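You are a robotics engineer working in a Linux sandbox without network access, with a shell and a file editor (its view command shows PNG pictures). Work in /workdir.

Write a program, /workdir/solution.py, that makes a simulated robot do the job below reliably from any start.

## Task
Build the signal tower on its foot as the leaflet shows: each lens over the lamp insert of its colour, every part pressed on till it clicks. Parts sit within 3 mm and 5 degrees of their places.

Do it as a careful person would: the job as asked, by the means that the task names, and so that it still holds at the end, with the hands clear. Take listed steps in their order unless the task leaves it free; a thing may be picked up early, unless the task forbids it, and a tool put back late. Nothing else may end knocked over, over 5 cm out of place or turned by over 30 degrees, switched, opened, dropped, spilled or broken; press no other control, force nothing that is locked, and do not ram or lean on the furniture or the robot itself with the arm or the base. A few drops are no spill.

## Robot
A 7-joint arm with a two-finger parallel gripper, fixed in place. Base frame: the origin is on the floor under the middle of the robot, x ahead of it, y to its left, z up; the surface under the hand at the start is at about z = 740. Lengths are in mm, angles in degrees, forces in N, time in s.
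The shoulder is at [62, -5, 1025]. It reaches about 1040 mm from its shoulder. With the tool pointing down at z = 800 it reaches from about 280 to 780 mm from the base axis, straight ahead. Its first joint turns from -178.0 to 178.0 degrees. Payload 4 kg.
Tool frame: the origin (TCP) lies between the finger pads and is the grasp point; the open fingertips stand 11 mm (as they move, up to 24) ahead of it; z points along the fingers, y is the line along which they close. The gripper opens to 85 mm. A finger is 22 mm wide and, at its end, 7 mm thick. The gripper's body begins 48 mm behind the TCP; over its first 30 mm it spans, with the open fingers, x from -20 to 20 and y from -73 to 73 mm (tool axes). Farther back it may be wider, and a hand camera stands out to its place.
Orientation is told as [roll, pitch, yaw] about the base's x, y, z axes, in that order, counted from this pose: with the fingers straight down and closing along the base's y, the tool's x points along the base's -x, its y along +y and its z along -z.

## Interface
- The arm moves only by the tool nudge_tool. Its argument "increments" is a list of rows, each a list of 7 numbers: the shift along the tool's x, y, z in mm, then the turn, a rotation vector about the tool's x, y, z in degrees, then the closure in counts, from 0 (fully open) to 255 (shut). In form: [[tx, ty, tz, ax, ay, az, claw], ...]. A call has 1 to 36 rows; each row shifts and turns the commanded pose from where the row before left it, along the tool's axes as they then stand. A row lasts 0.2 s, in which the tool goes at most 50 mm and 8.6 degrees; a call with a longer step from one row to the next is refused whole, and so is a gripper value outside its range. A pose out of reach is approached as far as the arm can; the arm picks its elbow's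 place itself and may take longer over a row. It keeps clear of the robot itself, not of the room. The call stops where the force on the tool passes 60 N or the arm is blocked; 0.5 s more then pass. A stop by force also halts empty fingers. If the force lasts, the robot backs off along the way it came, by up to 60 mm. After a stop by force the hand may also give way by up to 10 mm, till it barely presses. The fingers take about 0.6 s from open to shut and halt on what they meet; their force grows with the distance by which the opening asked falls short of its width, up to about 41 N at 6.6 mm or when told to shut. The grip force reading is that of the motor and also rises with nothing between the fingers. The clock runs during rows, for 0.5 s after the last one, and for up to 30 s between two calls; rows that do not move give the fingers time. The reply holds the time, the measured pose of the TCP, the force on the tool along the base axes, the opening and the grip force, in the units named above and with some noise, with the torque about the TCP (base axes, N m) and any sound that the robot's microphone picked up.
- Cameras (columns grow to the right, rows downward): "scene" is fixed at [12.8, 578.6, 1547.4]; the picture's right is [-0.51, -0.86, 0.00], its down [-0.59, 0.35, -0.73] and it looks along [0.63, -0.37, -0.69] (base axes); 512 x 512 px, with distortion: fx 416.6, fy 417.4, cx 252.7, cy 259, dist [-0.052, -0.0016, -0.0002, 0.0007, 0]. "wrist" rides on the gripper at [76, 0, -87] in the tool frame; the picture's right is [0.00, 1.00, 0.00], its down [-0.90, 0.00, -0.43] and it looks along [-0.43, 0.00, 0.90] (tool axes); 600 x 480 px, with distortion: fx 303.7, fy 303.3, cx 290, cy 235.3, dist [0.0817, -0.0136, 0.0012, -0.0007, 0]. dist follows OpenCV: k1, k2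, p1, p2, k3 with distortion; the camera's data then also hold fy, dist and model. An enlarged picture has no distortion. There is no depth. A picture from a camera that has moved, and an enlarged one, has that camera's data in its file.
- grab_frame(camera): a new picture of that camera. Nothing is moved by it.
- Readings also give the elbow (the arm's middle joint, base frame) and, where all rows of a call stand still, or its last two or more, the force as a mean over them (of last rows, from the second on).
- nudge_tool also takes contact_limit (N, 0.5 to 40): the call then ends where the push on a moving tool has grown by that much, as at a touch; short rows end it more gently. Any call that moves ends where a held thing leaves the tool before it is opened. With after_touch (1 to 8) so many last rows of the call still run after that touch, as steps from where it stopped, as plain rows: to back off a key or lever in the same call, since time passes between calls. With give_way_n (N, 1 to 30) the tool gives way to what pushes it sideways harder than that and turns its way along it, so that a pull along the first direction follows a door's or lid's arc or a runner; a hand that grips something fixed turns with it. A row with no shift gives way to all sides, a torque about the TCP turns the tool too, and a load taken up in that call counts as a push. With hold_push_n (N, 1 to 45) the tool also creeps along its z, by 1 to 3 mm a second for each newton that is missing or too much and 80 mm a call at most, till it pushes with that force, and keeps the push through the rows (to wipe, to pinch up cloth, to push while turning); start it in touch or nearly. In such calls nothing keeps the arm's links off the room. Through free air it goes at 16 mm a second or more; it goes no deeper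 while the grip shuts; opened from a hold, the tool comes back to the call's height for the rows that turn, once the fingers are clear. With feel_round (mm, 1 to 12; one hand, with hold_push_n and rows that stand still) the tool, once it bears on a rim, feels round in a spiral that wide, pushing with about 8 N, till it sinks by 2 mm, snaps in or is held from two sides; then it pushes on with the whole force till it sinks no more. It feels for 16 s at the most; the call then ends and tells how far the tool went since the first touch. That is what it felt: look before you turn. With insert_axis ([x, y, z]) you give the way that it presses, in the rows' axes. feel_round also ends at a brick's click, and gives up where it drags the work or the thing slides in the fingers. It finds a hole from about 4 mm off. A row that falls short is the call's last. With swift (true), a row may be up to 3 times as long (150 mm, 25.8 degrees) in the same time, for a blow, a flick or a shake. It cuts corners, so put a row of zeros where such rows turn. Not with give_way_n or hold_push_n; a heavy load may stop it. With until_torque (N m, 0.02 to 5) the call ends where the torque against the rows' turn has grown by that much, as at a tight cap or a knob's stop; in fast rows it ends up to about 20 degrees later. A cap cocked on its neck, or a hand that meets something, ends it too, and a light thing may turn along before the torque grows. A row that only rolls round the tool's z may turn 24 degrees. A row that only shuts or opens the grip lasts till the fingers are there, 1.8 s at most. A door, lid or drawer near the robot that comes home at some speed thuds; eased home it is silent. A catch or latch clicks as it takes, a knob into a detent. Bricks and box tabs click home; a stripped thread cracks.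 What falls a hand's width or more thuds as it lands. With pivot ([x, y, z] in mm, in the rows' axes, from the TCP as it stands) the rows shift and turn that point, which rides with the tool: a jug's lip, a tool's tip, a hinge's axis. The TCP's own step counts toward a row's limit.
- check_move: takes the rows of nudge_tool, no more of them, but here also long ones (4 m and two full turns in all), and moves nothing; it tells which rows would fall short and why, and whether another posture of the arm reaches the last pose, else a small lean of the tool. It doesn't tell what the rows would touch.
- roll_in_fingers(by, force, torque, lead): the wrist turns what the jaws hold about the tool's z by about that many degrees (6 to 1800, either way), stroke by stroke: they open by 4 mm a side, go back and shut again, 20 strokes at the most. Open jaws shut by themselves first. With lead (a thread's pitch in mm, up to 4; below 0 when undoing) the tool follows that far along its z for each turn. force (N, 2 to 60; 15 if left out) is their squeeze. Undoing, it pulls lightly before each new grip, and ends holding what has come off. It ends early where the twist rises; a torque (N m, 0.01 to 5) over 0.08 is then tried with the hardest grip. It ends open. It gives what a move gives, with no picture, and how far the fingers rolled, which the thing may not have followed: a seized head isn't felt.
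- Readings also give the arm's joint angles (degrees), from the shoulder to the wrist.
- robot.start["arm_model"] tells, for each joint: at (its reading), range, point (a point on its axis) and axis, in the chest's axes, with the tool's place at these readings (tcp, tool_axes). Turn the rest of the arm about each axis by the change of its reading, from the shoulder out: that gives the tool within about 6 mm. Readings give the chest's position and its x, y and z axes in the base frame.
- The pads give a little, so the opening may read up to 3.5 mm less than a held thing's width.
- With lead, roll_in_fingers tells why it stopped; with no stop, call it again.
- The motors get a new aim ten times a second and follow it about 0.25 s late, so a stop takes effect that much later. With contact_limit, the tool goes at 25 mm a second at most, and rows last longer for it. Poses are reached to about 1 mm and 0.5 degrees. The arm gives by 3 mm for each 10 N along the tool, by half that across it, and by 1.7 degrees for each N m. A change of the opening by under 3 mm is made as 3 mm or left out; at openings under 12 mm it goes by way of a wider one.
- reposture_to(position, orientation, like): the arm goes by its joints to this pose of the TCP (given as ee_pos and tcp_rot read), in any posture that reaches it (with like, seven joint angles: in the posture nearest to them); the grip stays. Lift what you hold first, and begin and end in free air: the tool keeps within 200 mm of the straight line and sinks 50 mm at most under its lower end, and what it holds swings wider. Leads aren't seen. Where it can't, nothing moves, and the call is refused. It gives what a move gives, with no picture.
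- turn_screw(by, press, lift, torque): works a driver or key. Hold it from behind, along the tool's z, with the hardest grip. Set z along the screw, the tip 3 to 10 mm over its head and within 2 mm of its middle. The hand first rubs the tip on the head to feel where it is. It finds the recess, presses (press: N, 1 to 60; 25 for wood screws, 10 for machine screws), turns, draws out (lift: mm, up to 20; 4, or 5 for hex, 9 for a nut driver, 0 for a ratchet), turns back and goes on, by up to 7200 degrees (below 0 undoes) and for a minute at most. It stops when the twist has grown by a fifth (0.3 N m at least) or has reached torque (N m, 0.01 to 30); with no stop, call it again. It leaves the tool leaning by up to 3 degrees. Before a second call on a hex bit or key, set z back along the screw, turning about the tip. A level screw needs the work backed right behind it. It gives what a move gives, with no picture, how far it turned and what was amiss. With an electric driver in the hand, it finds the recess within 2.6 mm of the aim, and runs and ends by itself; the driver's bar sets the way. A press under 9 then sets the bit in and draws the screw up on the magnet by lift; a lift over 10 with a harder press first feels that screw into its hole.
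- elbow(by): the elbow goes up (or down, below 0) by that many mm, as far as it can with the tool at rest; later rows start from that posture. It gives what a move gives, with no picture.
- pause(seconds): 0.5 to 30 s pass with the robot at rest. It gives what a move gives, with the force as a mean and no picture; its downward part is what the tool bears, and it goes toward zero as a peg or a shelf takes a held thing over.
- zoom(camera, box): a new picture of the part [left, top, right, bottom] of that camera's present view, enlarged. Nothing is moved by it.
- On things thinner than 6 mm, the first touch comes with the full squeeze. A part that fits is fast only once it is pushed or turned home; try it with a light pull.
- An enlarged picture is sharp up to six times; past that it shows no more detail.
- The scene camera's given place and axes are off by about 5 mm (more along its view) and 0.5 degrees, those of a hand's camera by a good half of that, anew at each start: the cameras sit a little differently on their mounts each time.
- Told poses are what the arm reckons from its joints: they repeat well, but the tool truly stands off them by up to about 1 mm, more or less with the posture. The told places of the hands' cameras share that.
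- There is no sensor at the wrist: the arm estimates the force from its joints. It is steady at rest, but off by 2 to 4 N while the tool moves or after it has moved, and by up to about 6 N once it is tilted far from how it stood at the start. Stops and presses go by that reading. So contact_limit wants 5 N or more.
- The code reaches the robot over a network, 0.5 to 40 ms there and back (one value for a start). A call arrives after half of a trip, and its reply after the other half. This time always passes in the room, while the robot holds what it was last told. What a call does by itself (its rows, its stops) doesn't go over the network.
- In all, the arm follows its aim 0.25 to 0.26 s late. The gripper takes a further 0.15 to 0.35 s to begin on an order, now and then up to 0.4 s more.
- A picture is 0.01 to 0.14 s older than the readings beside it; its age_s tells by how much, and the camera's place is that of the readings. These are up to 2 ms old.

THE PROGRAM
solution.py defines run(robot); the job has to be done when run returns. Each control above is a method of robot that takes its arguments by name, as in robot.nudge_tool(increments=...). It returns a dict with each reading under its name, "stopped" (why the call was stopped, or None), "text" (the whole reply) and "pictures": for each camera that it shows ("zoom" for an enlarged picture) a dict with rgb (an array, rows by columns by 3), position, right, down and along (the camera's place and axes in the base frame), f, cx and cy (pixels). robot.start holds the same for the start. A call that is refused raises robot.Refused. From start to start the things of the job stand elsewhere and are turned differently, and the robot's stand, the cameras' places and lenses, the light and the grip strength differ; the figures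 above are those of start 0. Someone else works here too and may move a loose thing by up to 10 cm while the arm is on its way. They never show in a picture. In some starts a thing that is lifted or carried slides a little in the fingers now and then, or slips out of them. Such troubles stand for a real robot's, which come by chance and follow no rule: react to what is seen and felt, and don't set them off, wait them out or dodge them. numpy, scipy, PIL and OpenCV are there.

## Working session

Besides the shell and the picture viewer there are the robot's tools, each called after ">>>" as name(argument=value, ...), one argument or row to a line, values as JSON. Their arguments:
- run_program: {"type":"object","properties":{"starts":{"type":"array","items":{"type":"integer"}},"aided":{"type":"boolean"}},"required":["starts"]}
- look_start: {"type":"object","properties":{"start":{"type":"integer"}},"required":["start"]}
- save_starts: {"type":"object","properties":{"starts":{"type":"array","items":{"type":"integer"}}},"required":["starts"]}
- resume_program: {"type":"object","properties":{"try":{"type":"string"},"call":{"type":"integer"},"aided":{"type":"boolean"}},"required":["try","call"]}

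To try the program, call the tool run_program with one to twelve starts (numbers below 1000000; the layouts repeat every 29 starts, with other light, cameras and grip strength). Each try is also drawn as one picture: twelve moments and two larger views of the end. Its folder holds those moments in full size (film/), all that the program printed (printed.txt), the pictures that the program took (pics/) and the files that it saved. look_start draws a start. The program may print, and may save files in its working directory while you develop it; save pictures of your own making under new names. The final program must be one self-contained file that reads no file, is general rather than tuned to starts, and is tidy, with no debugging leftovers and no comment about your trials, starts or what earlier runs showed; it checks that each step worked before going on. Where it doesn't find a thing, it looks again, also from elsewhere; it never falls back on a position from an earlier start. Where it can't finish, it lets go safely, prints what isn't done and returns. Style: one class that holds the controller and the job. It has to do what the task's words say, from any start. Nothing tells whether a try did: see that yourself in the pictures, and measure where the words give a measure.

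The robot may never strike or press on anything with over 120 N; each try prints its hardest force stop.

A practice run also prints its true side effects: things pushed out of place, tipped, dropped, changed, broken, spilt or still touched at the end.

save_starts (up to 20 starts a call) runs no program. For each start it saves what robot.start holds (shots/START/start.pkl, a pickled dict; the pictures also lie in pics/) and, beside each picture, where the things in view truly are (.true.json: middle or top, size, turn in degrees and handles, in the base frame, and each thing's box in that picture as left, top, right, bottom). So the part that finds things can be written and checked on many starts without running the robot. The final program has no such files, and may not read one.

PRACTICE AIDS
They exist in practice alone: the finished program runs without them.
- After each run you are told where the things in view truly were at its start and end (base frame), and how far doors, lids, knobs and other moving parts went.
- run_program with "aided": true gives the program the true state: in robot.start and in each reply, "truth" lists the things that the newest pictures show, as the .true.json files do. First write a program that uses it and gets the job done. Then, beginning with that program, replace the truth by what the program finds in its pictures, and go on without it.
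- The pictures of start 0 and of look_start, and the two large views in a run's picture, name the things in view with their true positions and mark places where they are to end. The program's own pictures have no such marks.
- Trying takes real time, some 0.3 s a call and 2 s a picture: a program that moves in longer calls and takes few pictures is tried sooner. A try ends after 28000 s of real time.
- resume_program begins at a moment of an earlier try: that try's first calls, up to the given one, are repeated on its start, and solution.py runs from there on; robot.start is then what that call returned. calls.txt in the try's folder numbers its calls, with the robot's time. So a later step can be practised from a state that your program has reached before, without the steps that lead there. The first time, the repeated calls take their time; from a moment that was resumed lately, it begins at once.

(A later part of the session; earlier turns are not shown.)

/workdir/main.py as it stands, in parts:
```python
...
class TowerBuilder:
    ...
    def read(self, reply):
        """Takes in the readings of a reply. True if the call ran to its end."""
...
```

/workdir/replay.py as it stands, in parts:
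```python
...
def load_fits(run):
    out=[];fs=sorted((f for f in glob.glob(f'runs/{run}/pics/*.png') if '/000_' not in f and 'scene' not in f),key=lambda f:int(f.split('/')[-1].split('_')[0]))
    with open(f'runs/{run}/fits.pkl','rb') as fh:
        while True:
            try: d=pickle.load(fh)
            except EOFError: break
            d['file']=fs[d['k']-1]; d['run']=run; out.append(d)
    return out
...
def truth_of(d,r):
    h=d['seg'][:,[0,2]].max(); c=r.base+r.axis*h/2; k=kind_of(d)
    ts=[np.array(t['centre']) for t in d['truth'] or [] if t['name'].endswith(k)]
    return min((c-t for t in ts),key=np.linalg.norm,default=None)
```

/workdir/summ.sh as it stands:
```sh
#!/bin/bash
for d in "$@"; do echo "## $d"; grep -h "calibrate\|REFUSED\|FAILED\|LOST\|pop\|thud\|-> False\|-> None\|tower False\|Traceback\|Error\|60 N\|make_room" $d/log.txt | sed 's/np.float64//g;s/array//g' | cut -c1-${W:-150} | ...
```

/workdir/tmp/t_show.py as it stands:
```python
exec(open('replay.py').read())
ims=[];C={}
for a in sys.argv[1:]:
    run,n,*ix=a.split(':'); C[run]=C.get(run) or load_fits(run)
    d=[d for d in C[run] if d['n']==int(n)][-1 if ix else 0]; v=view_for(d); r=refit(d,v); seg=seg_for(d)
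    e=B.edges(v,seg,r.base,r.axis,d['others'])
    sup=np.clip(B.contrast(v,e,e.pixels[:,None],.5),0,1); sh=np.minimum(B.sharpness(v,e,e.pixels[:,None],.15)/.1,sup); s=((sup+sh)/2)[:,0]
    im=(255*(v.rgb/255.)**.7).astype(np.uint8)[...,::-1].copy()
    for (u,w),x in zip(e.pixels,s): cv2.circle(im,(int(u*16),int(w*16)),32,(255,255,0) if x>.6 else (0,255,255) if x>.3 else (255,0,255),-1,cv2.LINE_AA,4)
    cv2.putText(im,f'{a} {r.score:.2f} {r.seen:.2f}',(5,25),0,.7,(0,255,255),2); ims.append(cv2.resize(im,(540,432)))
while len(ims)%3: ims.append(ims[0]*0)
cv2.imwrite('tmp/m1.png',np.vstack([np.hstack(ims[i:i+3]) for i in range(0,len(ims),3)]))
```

>>> run_program(
  starts=[13,17,23,5],
  aided=true,
)

```text
start 13: the program ran to its end; ended at 661 s after 478 calls; force stops 0; side effects: none; picture: runs/024_start13/film.png
truly, at the start (base frame, mm): blue lamp insert middle [443.0, -234.0, 750.0], turned 45.0 degrees; blue tower lens middle [866.0, -122.0, 765.0], turned 53.0 degrees; green lamp insert middle [344.0, -231.0, 750.0], turned -98.0 degrees; green tower lens middle [724.0, -299.0, 765.0], turned 102.0 degrees; orange lamp insert middle [468.0, -283.0, 750.0], turned -164.0 degrees; orange tower lens middle [730.0, -32.0, 765.0], turned 78.0 degrees; red lamp insert middle [573.0, -104.0, 750.0], turned 50.0 degrees; red tower lens middle [572.0, 80.0, 765.0], turned -35.0 degrees; black tower buzzer middle [402.0, -553.0, 758.0], turned -31.0 degrees; grey tower cap middle [578.0, -353.0, 749.0], turned -39.0 degrees; insert holder middle [458.0, -358.0, 748.0], turned -134.0 degrees
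truly, at the end (base frame, mm): blue tower lens middle [629.0, -205.0, 811.0], turned 53.0 degrees; green tower lens middle [629.0, -205.0, 854.0], turned 116.0 degrees; orange tower lens middle [629.0, -205.0, 898.0], turned 48.0 degrees; red tower lens middle [629.0, -205.0, 941.0], turned -64.0 degrees; black tower buzzer middle [629.0, -205.0, 977.0], turned 14.0 degrees; grey tower cap middle [629.0, -205.0, 999.0], turned -25.0 degrees; insert holder middle [458.0, -358.0, 748.0], turned -134.0 degrees
The tower is built; every part has clicked home.
time 661.2 calls 464 cpu 79

start 17: the program ran to its end; ended at 779 s after 508 calls; force stops 0; side effects: none; picture: runs/024_start17/film.png
truly, at the start (base frame, mm): blue lamp insert middle [476.0, -49.0, 750.0], turned -146.0 degrees; blue tower lens middle [604.0, 242.0, 765.0], turned 83.0 degrees; green lamp insert middle [630.0, 51.0, 758.0], turned 168.0 degrees; green tower lens middle [693.0, 419.0, 765.0], turned -125.0 degrees; orange lamp insert middle [697.0, -122.0, 750.0], turned 7.0 degrees; orange tower lens middle [685.0, 217.0, 765.0], turned 172.0 degrees; red lamp insert middle [707.0, 70.0, 750.0], turned -4.0 degrees; red tower lens middle [477.0, 46.0, 765.0], turned 63.0 degrees; black tower buzzer middle [765.0, 102.0, 758.0], turned -94.0 degrees; grey tower cap middle [801.0, -95.0, 749.0], turned 44.0 degrees; insert holder middle [610.0, -140.0, 748.0], turned -90.0 degrees
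truly, at the end (base frame, mm): blue tower lens middle [640.0, 100.0, 811.0], turned 67.0 degrees; green tower lens middle [640.0, 100.0, 854.0], turned -146.0 degrees; orange tower lens middle [640.0, 100.0, 898.0], turned 175.0 degrees; red tower lens middle [640.0, 100.0, 941.0], turned -121.0 degrees; black tower buzzer middle [640.0, 100.0, 977.0], turned -96.0 degrees; grey tower cap middle [640.0, 100.0, 999.0], turned 58.0 degrees
The tower is built; every part has clicked home.
time 779.2 calls 501 cpu 106

start 23: the program ran to its end; ended at 576 s after 399 calls; force stops 0; side effects: none; picture: runs/024_start23/film.png
truly, at the start (base frame, mm): blue lamp insert middle [614.0, 204.0, 750.0], turned 59.0 degrees; blue tower lens middle [719.0, 633.0, 765.0], turned 178.0 degrees; green lamp insert middle [736.0, -95.0, 750.0], turned -74.0 degrees; green tower lens middle [730.0, 423.0, 765.0], turned 110.0 degrees; orange lamp insert middle [534.0, 181.0, 750.0], turned 126.0 degrees; orange tower lens middle [532.0, 487.0, 765.0], turned 87.0 degrees; red lamp insert middle [599.0, 164.0, 750.0], turned 87.0 degrees; red tower lens middle [622.0, 354.0, 765.0], turned -168.0 degrees; black tower buzzer middle [752.0, 6.0, 758.0], turned 64.0 degrees; grey tower cap middle [804.0, 314.0, 749.0], turned -24.0 degrees
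truly, at the end (base frame, mm): blue tower lens middle [690.0, 250.0, 811.0], turned -137.0 degrees; green tower lens middle [690.0, 250.0, 854.0], turned 161.0 degrees; orange tower lens middle [690.0, 250.0, 898.0], turned 59.0 degrees; red tower lens middle [690.0, 250.0, 941.0], turned 179.0 degrees; black tower buzzer middle [690.0, 250.0, 977.0], turned 78.0 degrees; grey tower cap middle [690.0, 250.0, 999.0], turned 5.0 degrees; insert holder middle [660.0, 10.0, 748.0], turned -90.0 degrees
The tower is built; every part has clicked home.
time 575.9 calls 392 cpu 68

start 5: the program ran to its end; ended at 566 s after 398 calls; force stops 0; side effects: none; picture: runs/024_start5/film.png
truly, at the start (base frame, mm): blue lamp insert middle [680.0, -188.0, 758.0], turned 81.0 degrees; blue tower lens middle [599.0, -49.0, 765.0], turned 51.0 degrees; green lamp insert middle [528.0, -169.0, 750.0], turned -133.0 degrees; green tower lens middle [761.0, 1.0, 765.0], turned 26.0 degrees; orange lamp insert middle [470.0, -572.0, 750.0], turned -127.0 degrees; orange tower lens middle [751.0, -284.0, 765.0], turned -55.0 degrees; red lamp insert middle [391.0, -234.0, 750.0], turned -94.0 degrees; red tower lens middle [767.0, -167.0, 765.0], turned 99.0 degrees; black tower buzzer middle [610.0, -351.0, 758.0], turned 60.0 degrees; grey tower cap middle [497.0, -441.0, 749.0], turned -18.0 degrees; insert holder middle [438.0, -353.0, 748.0], turned -135.0 degrees
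truly, at the end (base frame, mm): blue tower lens middle [629.0, -205.0, 811.0], turned 35.0 degrees; green tower lens middle [629.0, -205.0, 854.0], turned 16.0 degrees; orange tower lens middle [629.0, -205.0, 898.0], turned -40.0 degrees; red tower lens middle [629.0, -205.0, 941.0], turned 99.0 degrees; black tower buzzer middle [629.0, -205.0, 977.0], turned 75.0 degrees; grey tower cap middle [629.0, -205.0, 999.0], turned 8.0 degrees; insert holder middle [438.0, -353.0, 748.0], turned -135.0 degrees
The tower is built; every part has clicked home.
time 566.2 calls 393 cpu 69
```

```bash
cd /workdir && N=30 W=170 ./summ.sh runs/024*; grep -h "calibrate" runs/024*/log.txt | cut -c1-100; for d in runs/024*; do grep -h "inspect" $d/log.txt | head -4 | cut -c1-20,60-150; done
```

```text
## runs/024_start13
[22 64] calibrate -> foot [ 630.3 -204.2  740.5] shift [-0.3  0.2 -0.1] turn [-0.39, 0.24, 0.75] plate 45 leaflet (([ 967.2, -123.7,  740. ]), (-45.32960981848974), 220.0
[45 98]     REFUSED reposture_to [  2.  32.   0. 124. -58. -55.  24.] it found no way there; nothing moved
[71 140]  pick -> False 
[115 198]     REFUSED reposture_to [-39.  40.   0.  95. -58.  45. -69.] it found no way there; nothing moved
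[115 198]     REFUSED reposture_to [-17.  29.  -0. 109. -91. -11. -14.] it found no way there; nothing moved
[117 202]     REFUSED reposture_to [-39.  40.   0.  95. -58.  45. -69.] it found no way there; nothing moved
[183 293]   lower [ 379.2 -264.7  750.5] tower False tilt 30 q [-38.  49.   1.  79.   1.  81.   3.]
[203 318]     REFUSED reposture_to [  4.  37.   0. 126. -53. -70.  14.] it found no way there; nothing moved
[214 336]   lower -> False [ 0.2 -0.4 19.1] 
[224 344]   lower -> False [ 0.5 -0.3 19.9] 
[235 353]   lower -> False [ 1.9 -2.  22.6] cpu2.1
[236 355]     REFUSED reposture_to [-49.  23.  15. 128. -62.  39. -54.] it found no way there; nothing moved
[237 360]     REFUSED reposture_to [-49.  23.  15. 128. -62.  39. -54.] it found no way there; nothing moved
[240 365]   lower [ 382.9 -247.9  758.5] tower False tilt 29 q [-51.  28.  13. 130. -73.  36. -40.]
[254 380]  pick -> False 
[266 401]     REFUSED reposture_to [ -7.  30.   0.  88.  33.  47. 108.] it found no way there; nothing moved
[266 401]     REFUSED reposture_to [-45.  27.   0. 110.  70.  -9.  40.] it found no way there; nothing moved
[268 407]     REFUSED reposture_to [ -7.  30.   0.  88.  33.  47. 108.] it found no way there; nothing moved
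[294 442]  pick -> False 
[338 501]     REFUSED reposture_to [-4. 33.  0. 75. 32. 65. 98.] it found no way there; nothing moved
[338 501]     REFUSED reposture_to [-24.  35.   1.  89.  73.  -4.  27.] it found no way there; nothing moved
[339 503]     REFUSED reposture_to [-24.  35.   1.  89.  73.  -4.  27.] it found no way there; nothing moved
[341 506]     REFUSED reposture_to [-4. 33.  0. 75. 32. 65. 98.] it found no way there; nothing moved
## runs/024_start17
[22 74] calibrate -> foot [640.1  98.1 741.3] shift [ 0.4 -0.3  0.5] turn [-0.11, -0.04, -0.09] plate 90 leaflet (([879.3, 389. , 740. ]), (13.968029270922482), (266.9433
[46 121]   lower [561.7 -29.4 751.3] tower False tilt 0 q [ -3.  37.   0.  95.  -0.  48. -90.]
[67 154]   lower [550.2 116.9 751.3] tower False tilt 1 q [ 15.  37.   2.  96.  -2.  46. -90.]
[89 186]     REFUSED reposture_to [-20.  42.   0. 121.  69. -73. -17.] it found no way there; nothing moved
[115 227]  pick -> False 
[163 290]     REFUSED reposture_to [ 32.  33.   0. 128. -55. -57.  17.] it found no way there; nothing moved
[163 290]     REFUSED reposture_to [ 32.  35.  26. 125. -65. -12. -45.] it found no way there; nothing moved
[176 308]   lower -> False [-0.8  0.5 19.9] 
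[238 389]     REFUSED reposture_to [30. 30.  0. 85. 45. 62. 82.] it found no way there; nothing moved
[338 540]   travel -> FAILED [639.4  99.4 990.9] [10. 41.  0. 57.  0. 82.  5.] 
[350 560]  pick -> False 
[362 574]   travel -> FAILED [511.5 -53.2 830.9] [ -6.  66.   0.  51.   0. 106.   0.] 
[383 612]     REFUSED reposture_to [ -6.  39.   0.  58.   0. 110.   1.] it found no way there; nothing moved
[383 612]     REFUSED reposture_to [ 15.  27.   0.  85. -60.  24.  32.] it found no way there; nothing moved
[384 615]     REFUSED reposture_to [ 15.  27.   0.  85. -60.  24.  32.] it found no way there; nothing moved
[389 627]   lower [502.2 -52.8 768.3] tower False tilt 41 q [-6. 59.  0. 62.  0. 99.  1.]
## runs/024_start23
[23 60] calibrate -> foot [689.2 249.  739.6] shift [ 0.3 -0.6  4.5] turn [0.14, -0.09, -0.02] plate 90 leaflet (([919.3, 378.6, 740. ]), (-6.40298541127439), (252.224638
[45 95]     REFUSED reposture_to [  3.  56.   0.  60. -43.  68. -75.] it found no way there; nothing moved
[45 95]     REFUSED reposture_to [ 23.  50.  -2.  81. -73.   8. -16.] it found no way there; nothing moved
[46 97]     REFUSED reposture_to [ 23.  50.  -2.  81. -73.   8. -16.] it found no way there; nothing moved
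[139 240]  pick -> False 
[202 328]   lower -> False [ 0.1  0.4 20.7] 
[264 408]     REFUSED reposture_to [ 39.  37.   0.  53.  38.  76. 107.] it found no way there; nothing moved
[264 408]     REFUSED reposture_to [15. 46.  1. 71. 79.  6. 32.] it found no way there; nothing moved
[265 411]     REFUSED reposture_to [15. 46.  1. 71. 79.  6. 32.] it found no way there; nothing moved
[267 415]     REFUSED reposture_to [ 39.  37.   0.  53.  38.  76. 107.] it found no way there; nothing moved
## runs/024_start5
[22 64] calibrate -> foot [ 630.2 -203.8  740.6] shift [ 2.4 -3.3 -1.2] turn [0.1, -0.17, 0.17] plate 45 leaflet (([ 941.1, -211.8,  740. ]), (-40.086978891968954), (230.
[45 102]   lower [ 472.4 -223.2  750.6] tower False tilt 0 q [-30.  34.  -0. 103.   0.  44. -85.]
[151 252]  pick -> False 
[269 414]     REFUSED reposture_to [-39.  33.   0.  89. -48.  53. -81.] it found no way there; nothing moved
[269 414]     REFUSED reposture_to [-17.  27.   0. 104. -86.  -6. -19.] it found no way there; nothing moved
[270 416]     REFUSED reposture_to [-17.  27.   0. 104. -86.  -6. -19.] it found no way there; nothing moved
[272 419]     REFUSED reposture_to [-39.  33.   0.  89. -48.  53. -81.] it found no way there; nothing moved
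[272 419]     REFUSED reposture_to [-28.  30.   0.  97. -65.  23. -52.] it found no way there; nothing moved
[22 64] calibrate -> foot [ 630.3 -204.2  740.5] shift [-0.3  0.2 -0.1] turn [-0.39, 0.24, 0.75] pla
[22 74] calibrate -> foot [640.1  98.1 741.3] shift [ 0.4 -0.3  0.5] turn [-0.11, -0.04, -0.09] plat
[23 60] calibrate -> foot [689.2 249.  739.6] shift [ 0.3 -0.6  4.5] turn [0.14, -0.09, -0.02] plate
[22 64] calibrate -> foot [ 630.2 -203.8  740.6] shift [ 2.4 -3.3 -1.2] turn [0.1, -0.17, 0.17] plat
[25 68]  inspect ->   750.3] [-0.71, -0.7, -0.01] TERR [0.7 1.3 0.1] 
[26 68]  inspect ->    751.2] [0.12, 0.99, -0.04] TERR [1.3 1.4 0.4] 
[27 68]  inspect -> .3  750.1] [0.28, -0.96, -0.0] TERR [0.3 0.8 0.1] 
[28 68]  inspect -> 0.4] [-0.65, -0.76, -0.01] TERR [1.9 0.7 0.3] 
[25 78]  inspect -> 759.3] [0.98, -0.21, -0.01] TERR [-0.1 -0.9  1.1] 
[26 78]  inspect -> 1.1] [-0.06, -1.0, -0.02] TERR [ 0.1 -1.   0.9] 
[29 85]  inspect -> 50.8] [0.83, 0.56, -0.01] TERR [ 0.6 -2.   0.7] 
[30 85]  inspect -> .2  751.5] [-0.99, -0.13, -0.01] TERR [ 1.  -1.5  1.3] 
[26 63]  inspect -> 49.9] [-0.86, 0.51, -0.04] TERR [-0.  -1.5 -0.8] 
[27 63]  inspect -> 5  749.2] [-0.28, 0.96, 0.0] TERR [-0.5 -1.7 -0.8] 
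[28 63]  inspect ->  749.8] [0.59, -0.81, -0.02] TERR [-1.1 -0.9 -0.6] 
[29 63]  inspect -> 9.3] [-0.05, -1.0, -0.02] TERR [-0.3 -0.6 -0.9] 
[25 68]  inspect ->   758.3] [-0.15, -0.99, -0.01] TERR [0.5 1.6 0.2] 
[26 68]  inspect -> .3  750.2] [0.6, 0.8, -0.0] TERR [1.2 0.7 0.2] 
[27 68]  inspect ->  750.2] [0.06, 1.0, -0.01] TERR [0.2 1.3 0. ] 
[32 78]  inspect -> 2  750.3] [0.68, 0.74, -0.0] TERR [1.  0.7 0.3] 
```

```bash
cd /workdir && show(){ awk -F'[][ ]' -v a=$2 -v b=$3 '$2>=a && $2<=b' runs/$1/log.txt | grep -v "repost\|scan\|REFUSED" | sed 's/  */ /g; s/stopped in row \([0-9]\): the force.*/CONTACT \1/' | cut -c1-165; echo; }; show 024_start13 203 262; show 024_start17 168 177; show 024_start23 196 203
```

```text
[203 318] measure_held -> sc 0.92/0.88 base [-25.2 1. 23.9] lean 80.4 y 0.8 TERR [ 0.8 1.3 -0.1] 
[203 318] pick -> True 
[203 318] put 
[207 330] tower_offset -> sc 0.56/0.28 [0. 0. 0.] 
[207 330] lower [ 630.3 -204.2 869.5] tower True tilt 80 q [ 4. 52. -0. 126. -49. -80. 3.]
[208 330] measure_held -> sc 0.95/1.00 base [-24.3 -0.9 24. ] lean 79.6 y 0.8 TERR [ 1.5 4.1 -0.4] 
[210 332] measure_held -> sc 0.96/1.00 base [-24.6 -0.8 24. ] lean 79.5 y 0.7 TERR [ 1.7 4. -0.6] 
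[212 333] measure_held -> sc 0.93/1.00 base [-24.8 -0.7 24. ] lean 79.8 y 0.6 TERR [ 0.9 3.8 -0.6] 
[213 335] .nudge 6 at [ 616.3 -191.3 907.2] err [-0.1 -0.3 6.6] F [3.3, -2.3, 2.0] w 19.0 CONTACT 5
[214 336] lower -> False [ 0.2 -0.4 19.1] 
[216 337] tower_offset -> sc 0.59/0.27 [0. 0. 0.] 
[216 337] lower [ 630.3 -204.2 869.5] tower True tilt 79 q [ 4. 51. -0. 126. -49. -78. 3.]
[217 337] measure_held -> sc 0.96/1.00 base [-24.9 -0.8 24. ] lean 79.7 y 0.6 TERR [ 1.8 3.4 -0.7] 
[219 339] measure_held -> sc 0.96/1.00 base [-24.7 -0.8 23.9] lean 79.5 y 0.6 TERR [ 1.4 4. -1.1] 
[221 340] measure_held -> sc 0.92/1.00 base [-24.3 -0.8 23.9] lean 79.7 y 0.6 TERR [ 1.3 3.3 -0.1] 
[223 343] .nudge 6 at [ 616.4 -191.1 906.9] err [0.2 0.4 6.7] F [4.3, -2.0, 2.5] w 19.0 CONTACT 6
[224 344] lower -> False [ 0.5 -0.3 19.9] 
[226 345] tower_offset -> sc 0.56/0.27 [0. 0. 0.] 
[226 345] lower [ 631.7 -205.6 869.5] tower True tilt 80 q [ 4. 51. 0. 126. -49. -78. 3.]
[227 345] measure_held -> sc 0.95/1.00 base [-24.8 -0.8 23.8] lean 79.7 y 0.6 TERR [ 1.4 4. -0.3] 
[229 346] measure_held -> sc 0.92/1.00 base [-24.3 -0.7 24.1] lean 79.5 y 0.6 TERR [1.9 4.1 0.1] 
[232 348] measure_held -> sc 0.86/0.99 base [-14.4 -0.8 19.5] lean 60.9 y 0.5 TERR [-3.9 10.1 9.3] cpu1.7
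[233 351] .nudge 5 at [ 625. -199.9 913.9] err [ 1.1 -1.2 8.7] F [4.6, -1.4, 1.0] w 19.0 CONTACT 5
[234 352] .nudge 10 at [ 625.6 -200.4 913.9] err [ 1.4 -1.4 20. ] F [0.9, -1.3, 1.9] w 19.0 CONTACT 4
[235 353] .nudge 2 at [ 625.6 -200.4 913.9] err [0. 0. 0.] F [1.28, -1.38, 2.47] w 19.0 
[235 353] lower -> False [ 1.9 -2. 22.6] cpu2.1
[240 365] lower [ 382.9 -247.9 758.5] tower False tilt 29 q [-51. 28. 13. 130. -73. 36. -40.]
[241 365] measure_held -> sc 0.83/0.97 base [-14.6 0.8 19.3] lean 59.6 y 0.3 TERR [-12.4 -0.4 5.8] 
[243 366] measure_held -> sc 0.81/0.94 base [-14.6 1.2 19.2] lean 59.4 y 0.3 TERR [-12.7 0.5 5. ] 
[245 369] measure_held -> sc 0.78/0.96 base [-14.6 0.8 18.9] lean 59.6 y 0.5 TERR [-12.1 0.2 5.3] 
[247 372] lower -> True [-0.4 0.6 1.8] 
[248 373] .nudge 1 at [ 361. -252.2 768.1] err [0.3 0.3 0.2] F [-0.42, -1.23, 0.94] w 30.3 
[249 374] advance ===== orange insert
[249 374] plan_grip -> orange insert pos [ 351.7 -252.7 777.9] tilt 20 q [-33. 30. 30. 127. -63. 37. -56.] cost 164 open 36 lean 70.0 base [-23.1 -0. 28.2] y 0 
[249 374] pick orange insert
[250 376] .nudge 1 at [ 360.8 -252.3 862.8] err [ 0.1 0.2 -0.1] F [-0.75, -1.23, -1.22] w 36.4 
[253 378] inspect -> orange insert sc 0.93/1.00 [ 396.9 -244.9 750.2] [-0.98, -0.18, 0.02] TERR [-0.3 2.9 0.5] 
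[254 380] .nudge 2 at [ 351.7 -253.4 828.9] err [ 0. -0.7 0. ] F [0.39, -1.0, 0.32] w 36.4 
[254 380] pick -> False 
[254 380] advance ===== orange insert
[254 380] plan_grip -> orange insert pos [ 358.3 -252. 765.4] tilt 59 q [-83. 50. 0. 134. 91. -59. 4.] cost 152 open 36 lean -30.0 base [ 7.2 0. 41.5] y -0 
[254 380] pick orange insert
[258 391] inspect -> orange insert sc 0.93/1.00 [ 398.4 -243.9 751. ] [-0.98, -0.18, -0.01] TERR [1.2 3.9 0.8] 
[260 394] inspect -> orange insert sc 0.93/1.00 [ 398.4 -244.9 751. ] [-0.98, -0.18, -0.01] TERR [1.2 2.8 0.9] 
[262 396] inspect -> orange insert sc 0.90/1.00 [ 398.4 -244.7 751.2] [-0.98, -0.18, -0.01] TERR [1.2 3.1 1. ] 

[168 301] tower_offset -> sc 0.78/0.28 [ 0.6 -0.3 -0. ] 
[168 301] lower [640.7 97.8 827.3] tower True tilt 69 q [ 33. 48. 1. 128. -48. -66. 3.]
[169 301] measure_held -> sc 0.94/0.89 base [-23. 1.4 30.7] lean 69.0 y 1.0 TERR [-0.7 -2.2 1.3] 
[171 303] measure_held -> sc 0.97/0.89 base [-23.3 1.2 30.5] lean 69.1 y 1.0 TERR [-0.4 -1.4 1.1] 
[173 304] measure_held -> sc 0.97/0.88 base [-23.4 1.3 30.7] lean 69.3 y 1.0 TERR [-0.6 -2.3 0.8] 
[175 307] .nudge 6 at [620.9 105.1 866.7] err [-1. 0.2 3.9] F [-1.2, -1.7, -0.7] w 19.1 CONTACT 6
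[176 308] lower -> False [-0.8 0.5 19.9] 

[197 323] measure_held -> sc 1.00/1.00 base [-22.5 0.2 28. ] lean 69.9 y 0.4 TERR [-0.8 -1.2 0.1] 
[199 324] measure_held -> sc 1.00/1.00 base [-23. 0.3 27.9] lean 70.2 y 0.5 TERR [-1.5 -1.3 -0.7] 
[201 327] .nudge 6 at [670.8 245.3 906.1] err [-0.8 0.3 4.6] F [-3.4, -2.0, -1.3] w 20.0 CONTACT 6
[202 328] lower -> False [ 0.1 0.4 20.7] 
```

```bash
cd /workdir && ls runs/024_start13/f02[0-4]* | xargs -n1 basename | tr '\n' ' '; python - <<'EOF'
exec(open('/workdir/replay.py').read())
for d in load_fits('024_start13'):
    if d['n'] in (229,231,232,241):
        r=d['result'];R=d['state']['rotation'];a=R.T@r.axis
        print(d['n'],'%.2f'%r.score,R.T@(r.base-d['state']['position']),'%.0f'%np.degrees(np.arctan2(a[0],-a[2])),truth_of(d,r),[t['tilt'] for t in d['truth'] if 'orange lamp' in t['name']])
EOF
python tmp/t_show.py 024_start13:207 024_start13:229 024_start13:231 024_start13:232 024_start13:241 024_start17:168
```

```text
f0200.jpg f0203.jpg f0207.jpg f0208.jpg f0210.jpg f0212.jpg f0216.jpg f0217.jpg f0219.jpg f0221.jpg f0226.jpg f0227.jpg f0229.jpg f0231.jpg f0232.jpg f0241.jpg f0243.jpg f0245.jpg 229 0.92 [-24.3  -0.7  24.1] 80 [1.9 4.1 0.1] [1]
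231 0.80 [-24.6  -0.8  24. ] 80 [ 1.8  4.3 -0.5] [1]
231 0.80 [-24.6  -0.8  24. ] 80 [ 1.8  4.3 -0.5] [1]
231 0.80 [-24.7  -0.8  24. ] 80 [ 1.9  4.2 -0.7] [1]
231 0.82 [-21.5  -0.8  23. ] 73 [0.1 6.1 2.5] [1]
231 0.80 [-24.7  -0.8  24. ] 80 [ 1.9  4.2 -0.7] [1]
231 0.90 [-15.4  -0.8  20.1] 62 [-3.4  9.6  8.3] [1]
231 0.51 [-26.7  -0.6  23.3] 88 [ 2.9  3.1 -2.7] [1]
231 0.54 [-16.7  -1.2  34.9] 49 [4.2 2.3 2.7] [1]
231 0.48 [-27.1  -0.7  22.4] 93 [ 3.1  2.9 -3.2] [1]
231 0.53 [-27.9  -0.9  38.6] 43 [ 4.3  1.9 -9.9] [1]
232 0.86 [-14.4  -0.8  19.5] 61 [-3.9 10.1  9.3] [1]
241 0.83 [-14.6   0.8  19.3] 60 [-12.4  -0.4   5.8] [109]
```

View /workdir/tmp/m1.png

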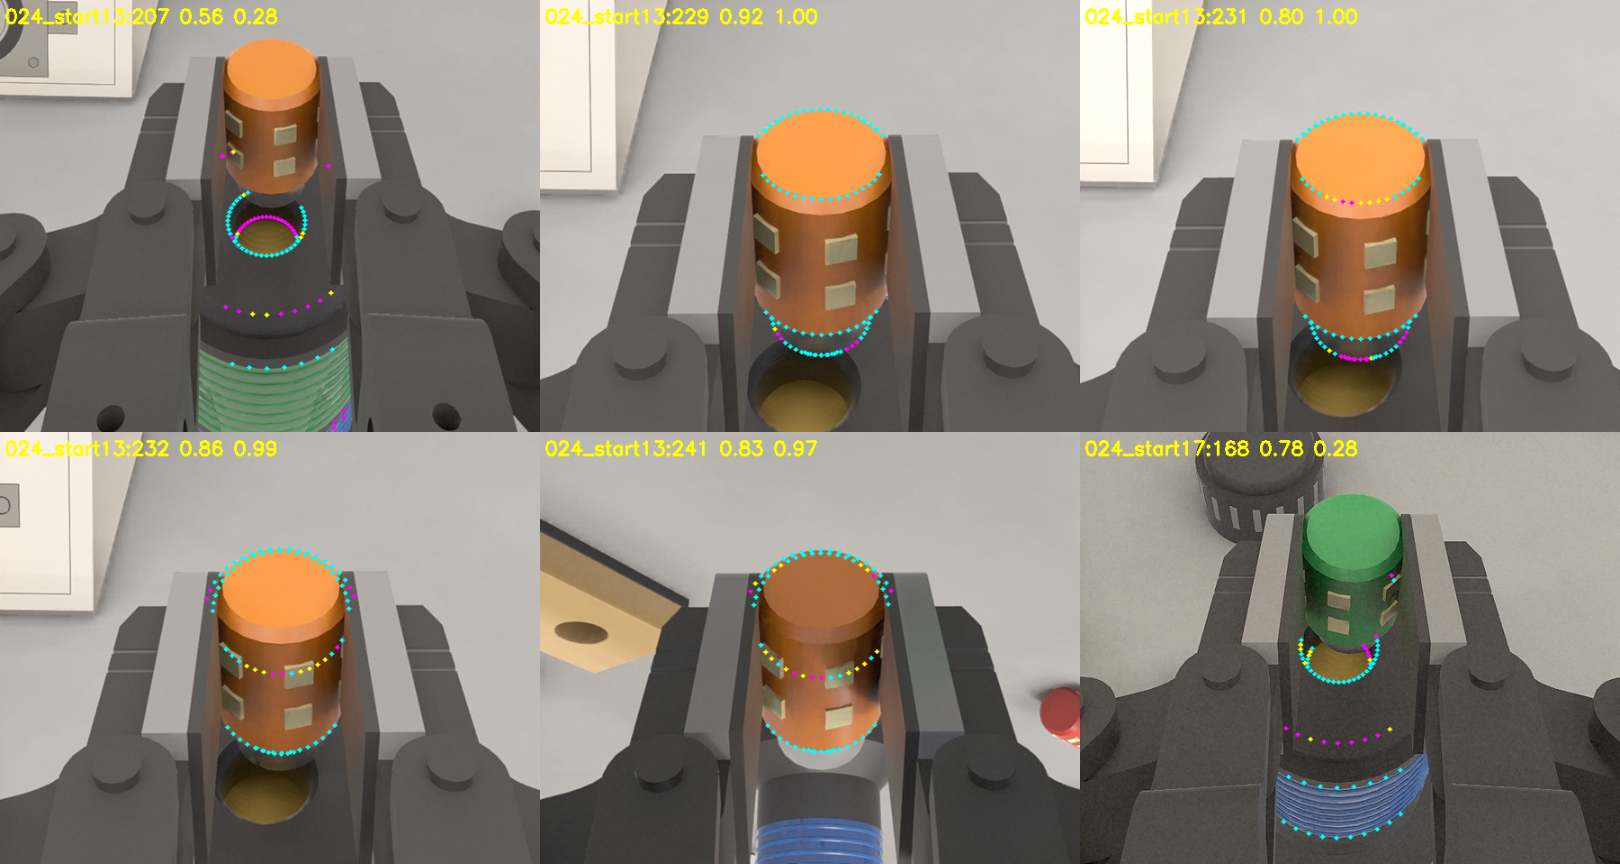

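```bash
cd /workdir && show(){ awk -F'[][ ]' -v a=$2 -v b=$3 '$2>=a && $2<=b' runs/$1/log.txt | grep -v "REFUSED\|\.nudge 1 at" | sed 's/  */ /g; s/stopped in row \([0-9]\): the force.*/CONTACT \1/' | cut -c1-150; echo; }; show 024_start17 334 425 | grep -v "repost.*\] *$" | head -70
```

```text
[334 535] inspect -> red lens sc 0.79/0.92 [475.9 44.2 740.1] [0.0, 0.0, 1.0] TERR [-1.1 -1.8 0.1] 
[337 538] measure_held -> sc 0.79/0.86 base [ 0.4 1.3 32.6] lean 0.1 y 0.2 TERR [-0.7 -2.1 -0.4] 
[337 538] pick -> True cpu1.8
[337 538] put 
[338 540] .nudge 4 at [475.8 44.4 910.9] err [ 0.2 0.1 -1.2] F [-0.7, -1.6, 0.3] w 0.0 stopped in row 4: the held thing left the tool; the commanded p
[338 540] travel -> FAILED [639.4 99.4 990.9] [10. 41. 0. 57. 0. 82. 5.] 
[338 540] advance ===== red lens
[342 543] inspect -> red lens sc 0.76/1.00 [570.5 53.4 791.3] [0.0, 0.0, -1.0] TERR [-3.5 -2.6 -2.7] 
[342 543] scan -> unknown: cpu2.1
[342 543] plan_grip -> red lens pos [564.4 47.2 773.5] tilt 50 q [-20. 43. 0. 124. 75. -46. -16.] cost 330 open 70 lean -130.0 base [19.2 0. -4.8] y 0
[342 543] pick red lens
[346 556] scan -> unknown: 
[347 556] inspect -> red lens sc 0.80/1.00 [570.7 54.1 792. ] [0.0, 0.0, -1.0] TERR [-3.3 -1.9 -2. ] 
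[349 559] inspect -> red lens sc 0.96/1.00 [569.5 54. 792.7] [0.22, 0.01, -0.97] TERR [ 1.1 -1.8 -0.7] 
[350 560] pick -> False 
[350 560] advance ===== red lens
[350 560] plan_grip -> red lens pos [569.5 46.4 774.4] tilt 57 q [-25. 49. 0. 117. 88. -56. -4.] cost 357 open 70 lean -130.0 base [19.2 -0. -4.8] y 0
[350 560] pick red lens
[352 564] scan -> unknown: 
[353 564] inspect -> red lens sc 0.87/0.90 [569.6 54.3 792.1] [0.22, 0.01, -0.97] TERR [ 1.1 -1.5 -1.3] 
[355 567] inspect -> red lens sc 0.89/0.98 [569.7 54.2 792.9] [0.22, 0.01, -0.97] TERR [ 1.3 -1.6 -0.5] 
[357 568] inspect -> red lens sc 0.90/0.96 [569.6 54.2 793. ] [0.22, 0.01, -0.97] TERR [ 1.2 -1.6 -0.4] 
[361 572] measure_held -> sc 0.90/0.77 base [-8.4 0.6 4.5] lean -132.8 y 0.1 TERR [ 0.7 -2.7 -0.5] 
[361 572] pick -> True cpu2.5
[361 572] put 
[362 574] .nudge 9 at [569.3 47.2 918.9] err [ -0.4 0.5 -131. ] F [-0.8, -4.5, -0.4] w 0.0 stopped in row 4: the held thing left the tool; the command
[362 574] travel -> FAILED [511.5 -53.2 830.9] [ -6. 66. 0. 51. 0. 106. 0.] 
[362 574] advance ===== red lens
[365 577] scan -> unknown: red lens 
[365 577] survey 
[367 584] scan -> unknown: red lens 
[370 587] inspect -> red lens sc 0.90/1.00 [523.7 36.2 789.8] [0.0, 0.0, -1.0] TERR [ 0.7 -1.8 -0.2] 
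[370 587] scan -> unknown: cpu2.0
[370 587] survey -> True cpu3.4
[370 587] plan_grip -> red lens pos [517.6 42.3 772. ] tilt 50 q [ 36. 43. 0. 124. -92. -49. 17.] cost 334 open 70 lean -130.0 base [19.2 0. -4.8] y 0
[370 587] pick red lens
[374 600] scan -> unknown: 
[375 600] inspect -> red lens sc 1.00/1.00 [523.1 35.3 788.7] [0.0, 0.0, -1.0] TERR [ 0.1 -2.7 -1.3] 
[377 603] inspect -> red lens sc 0.99/1.00 [523.3 35.5 789.4] [0.0, 0.0, -1.0] TERR [ 0.3 -2.5 -0.6] 
[379 604] inspect -> red lens sc 1.00/0.96 [522.9 35.3 789.6] [0.0, 0.0, -1.0] TERR [-0.1 -2.7 -0.4] 
[382 608] measure_held -> sc 0.99/0.88 base [19.7 1.7 -5.1] lean -130.9 y -0.1 TERR [ 0.2 -2.6 -0.3] 
[382 608] pick -> True 
[382 608] put 
[389 627] lower [502.2 -52.8 768.3] tower False tilt 41 q [-6. 59. 0. 62. 0. 99. 1.]
[390 627] measure_held -> sc 1.00/0.85 base [18.3 2.1 -5.1] lean -130.8 y -0.3 TERR [-2.5 -2. 0.1] 
[392 628] measure_held -> sc 1.00/0.86 base [18.2 1.8 -5.2] lean -130.7 y -0.3 TERR [-2.3 -1.4 0.2] 
[394 631] measure_held -> sc 0.99/0.85 base [18.2 2.1 -5.3] lean -130.8 y -0.4 TERR [-2. -2.4 0.6] 
[396 634] lower -> True [ 0.3 -0.3 1.2] 
[398 636] advance ===== red lens
[398 636] plan_grip -> red lens pos [477. -50.4 775.3] tilt 10 q [ 25. 35. 45. 119. -50. 34. -132.] cost 165 open 70 lean 80.0 base [-24.2 -0. 11.1] y
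[398 636] pick red lens
[402 647] scan -> unknown: 
[403 647] inspect -> red lens sc 0.92/1.00 [503.3 -57. 767. ] [-0.99, 0.15, 0.0] TERR [ 0.6 -1.2 0.1] 
[405 650] inspect -> red lens sc 0.82/1.00 [503.2 -56.9 767.4] [-0.99, 0.15, 0.0] TERR [ 0.5 -1.1 0.4] 
[407 652] inspect -> red lens sc 0.81/0.99 [503.4 -56.8 767.5] [-0.99, 0.15, 0.0] TERR [ 0.7 -1. 0.5] 
[410 655] measure_held -> sc 0.83/0.95 base [-24.2 -1.3 12. ] lean 80.5 y 0.5 TERR [ 0.4 -1.5 0.5] 
[410 655] pick -> True 
[410 655] put 
[415 670] tower_offset -> sc 0.00/0.00 [0. 0. 0.] 
[415 670] lower [640.1 98.1 916.3] tower True tilt 80 q [-21. 42. -2. 120. 68. -72. -15.]
[416 670] measure_held -> sc 0.84/0.92 base [-24.4 0.8 11. ] lean 80.7 y 0.2 TERR [ 0.2 -0.6 0.5] 
[418 672] measure_held -> sc 0.81/0.92 base [-23.9 0.6 10.7] lean 80.7 y 0.2 TERR [ 0.6 -1. 0.5] 
[420 674] measure_held -> sc 0.86/0.93 base [-23.9 0.9 11. ] lean 80.7 y 0.2 TERR [ 0.7 -0.9 0.1] 
[422 676] lower -> True [0.3 0.5 2. ] 
[424 679] press red lens
```

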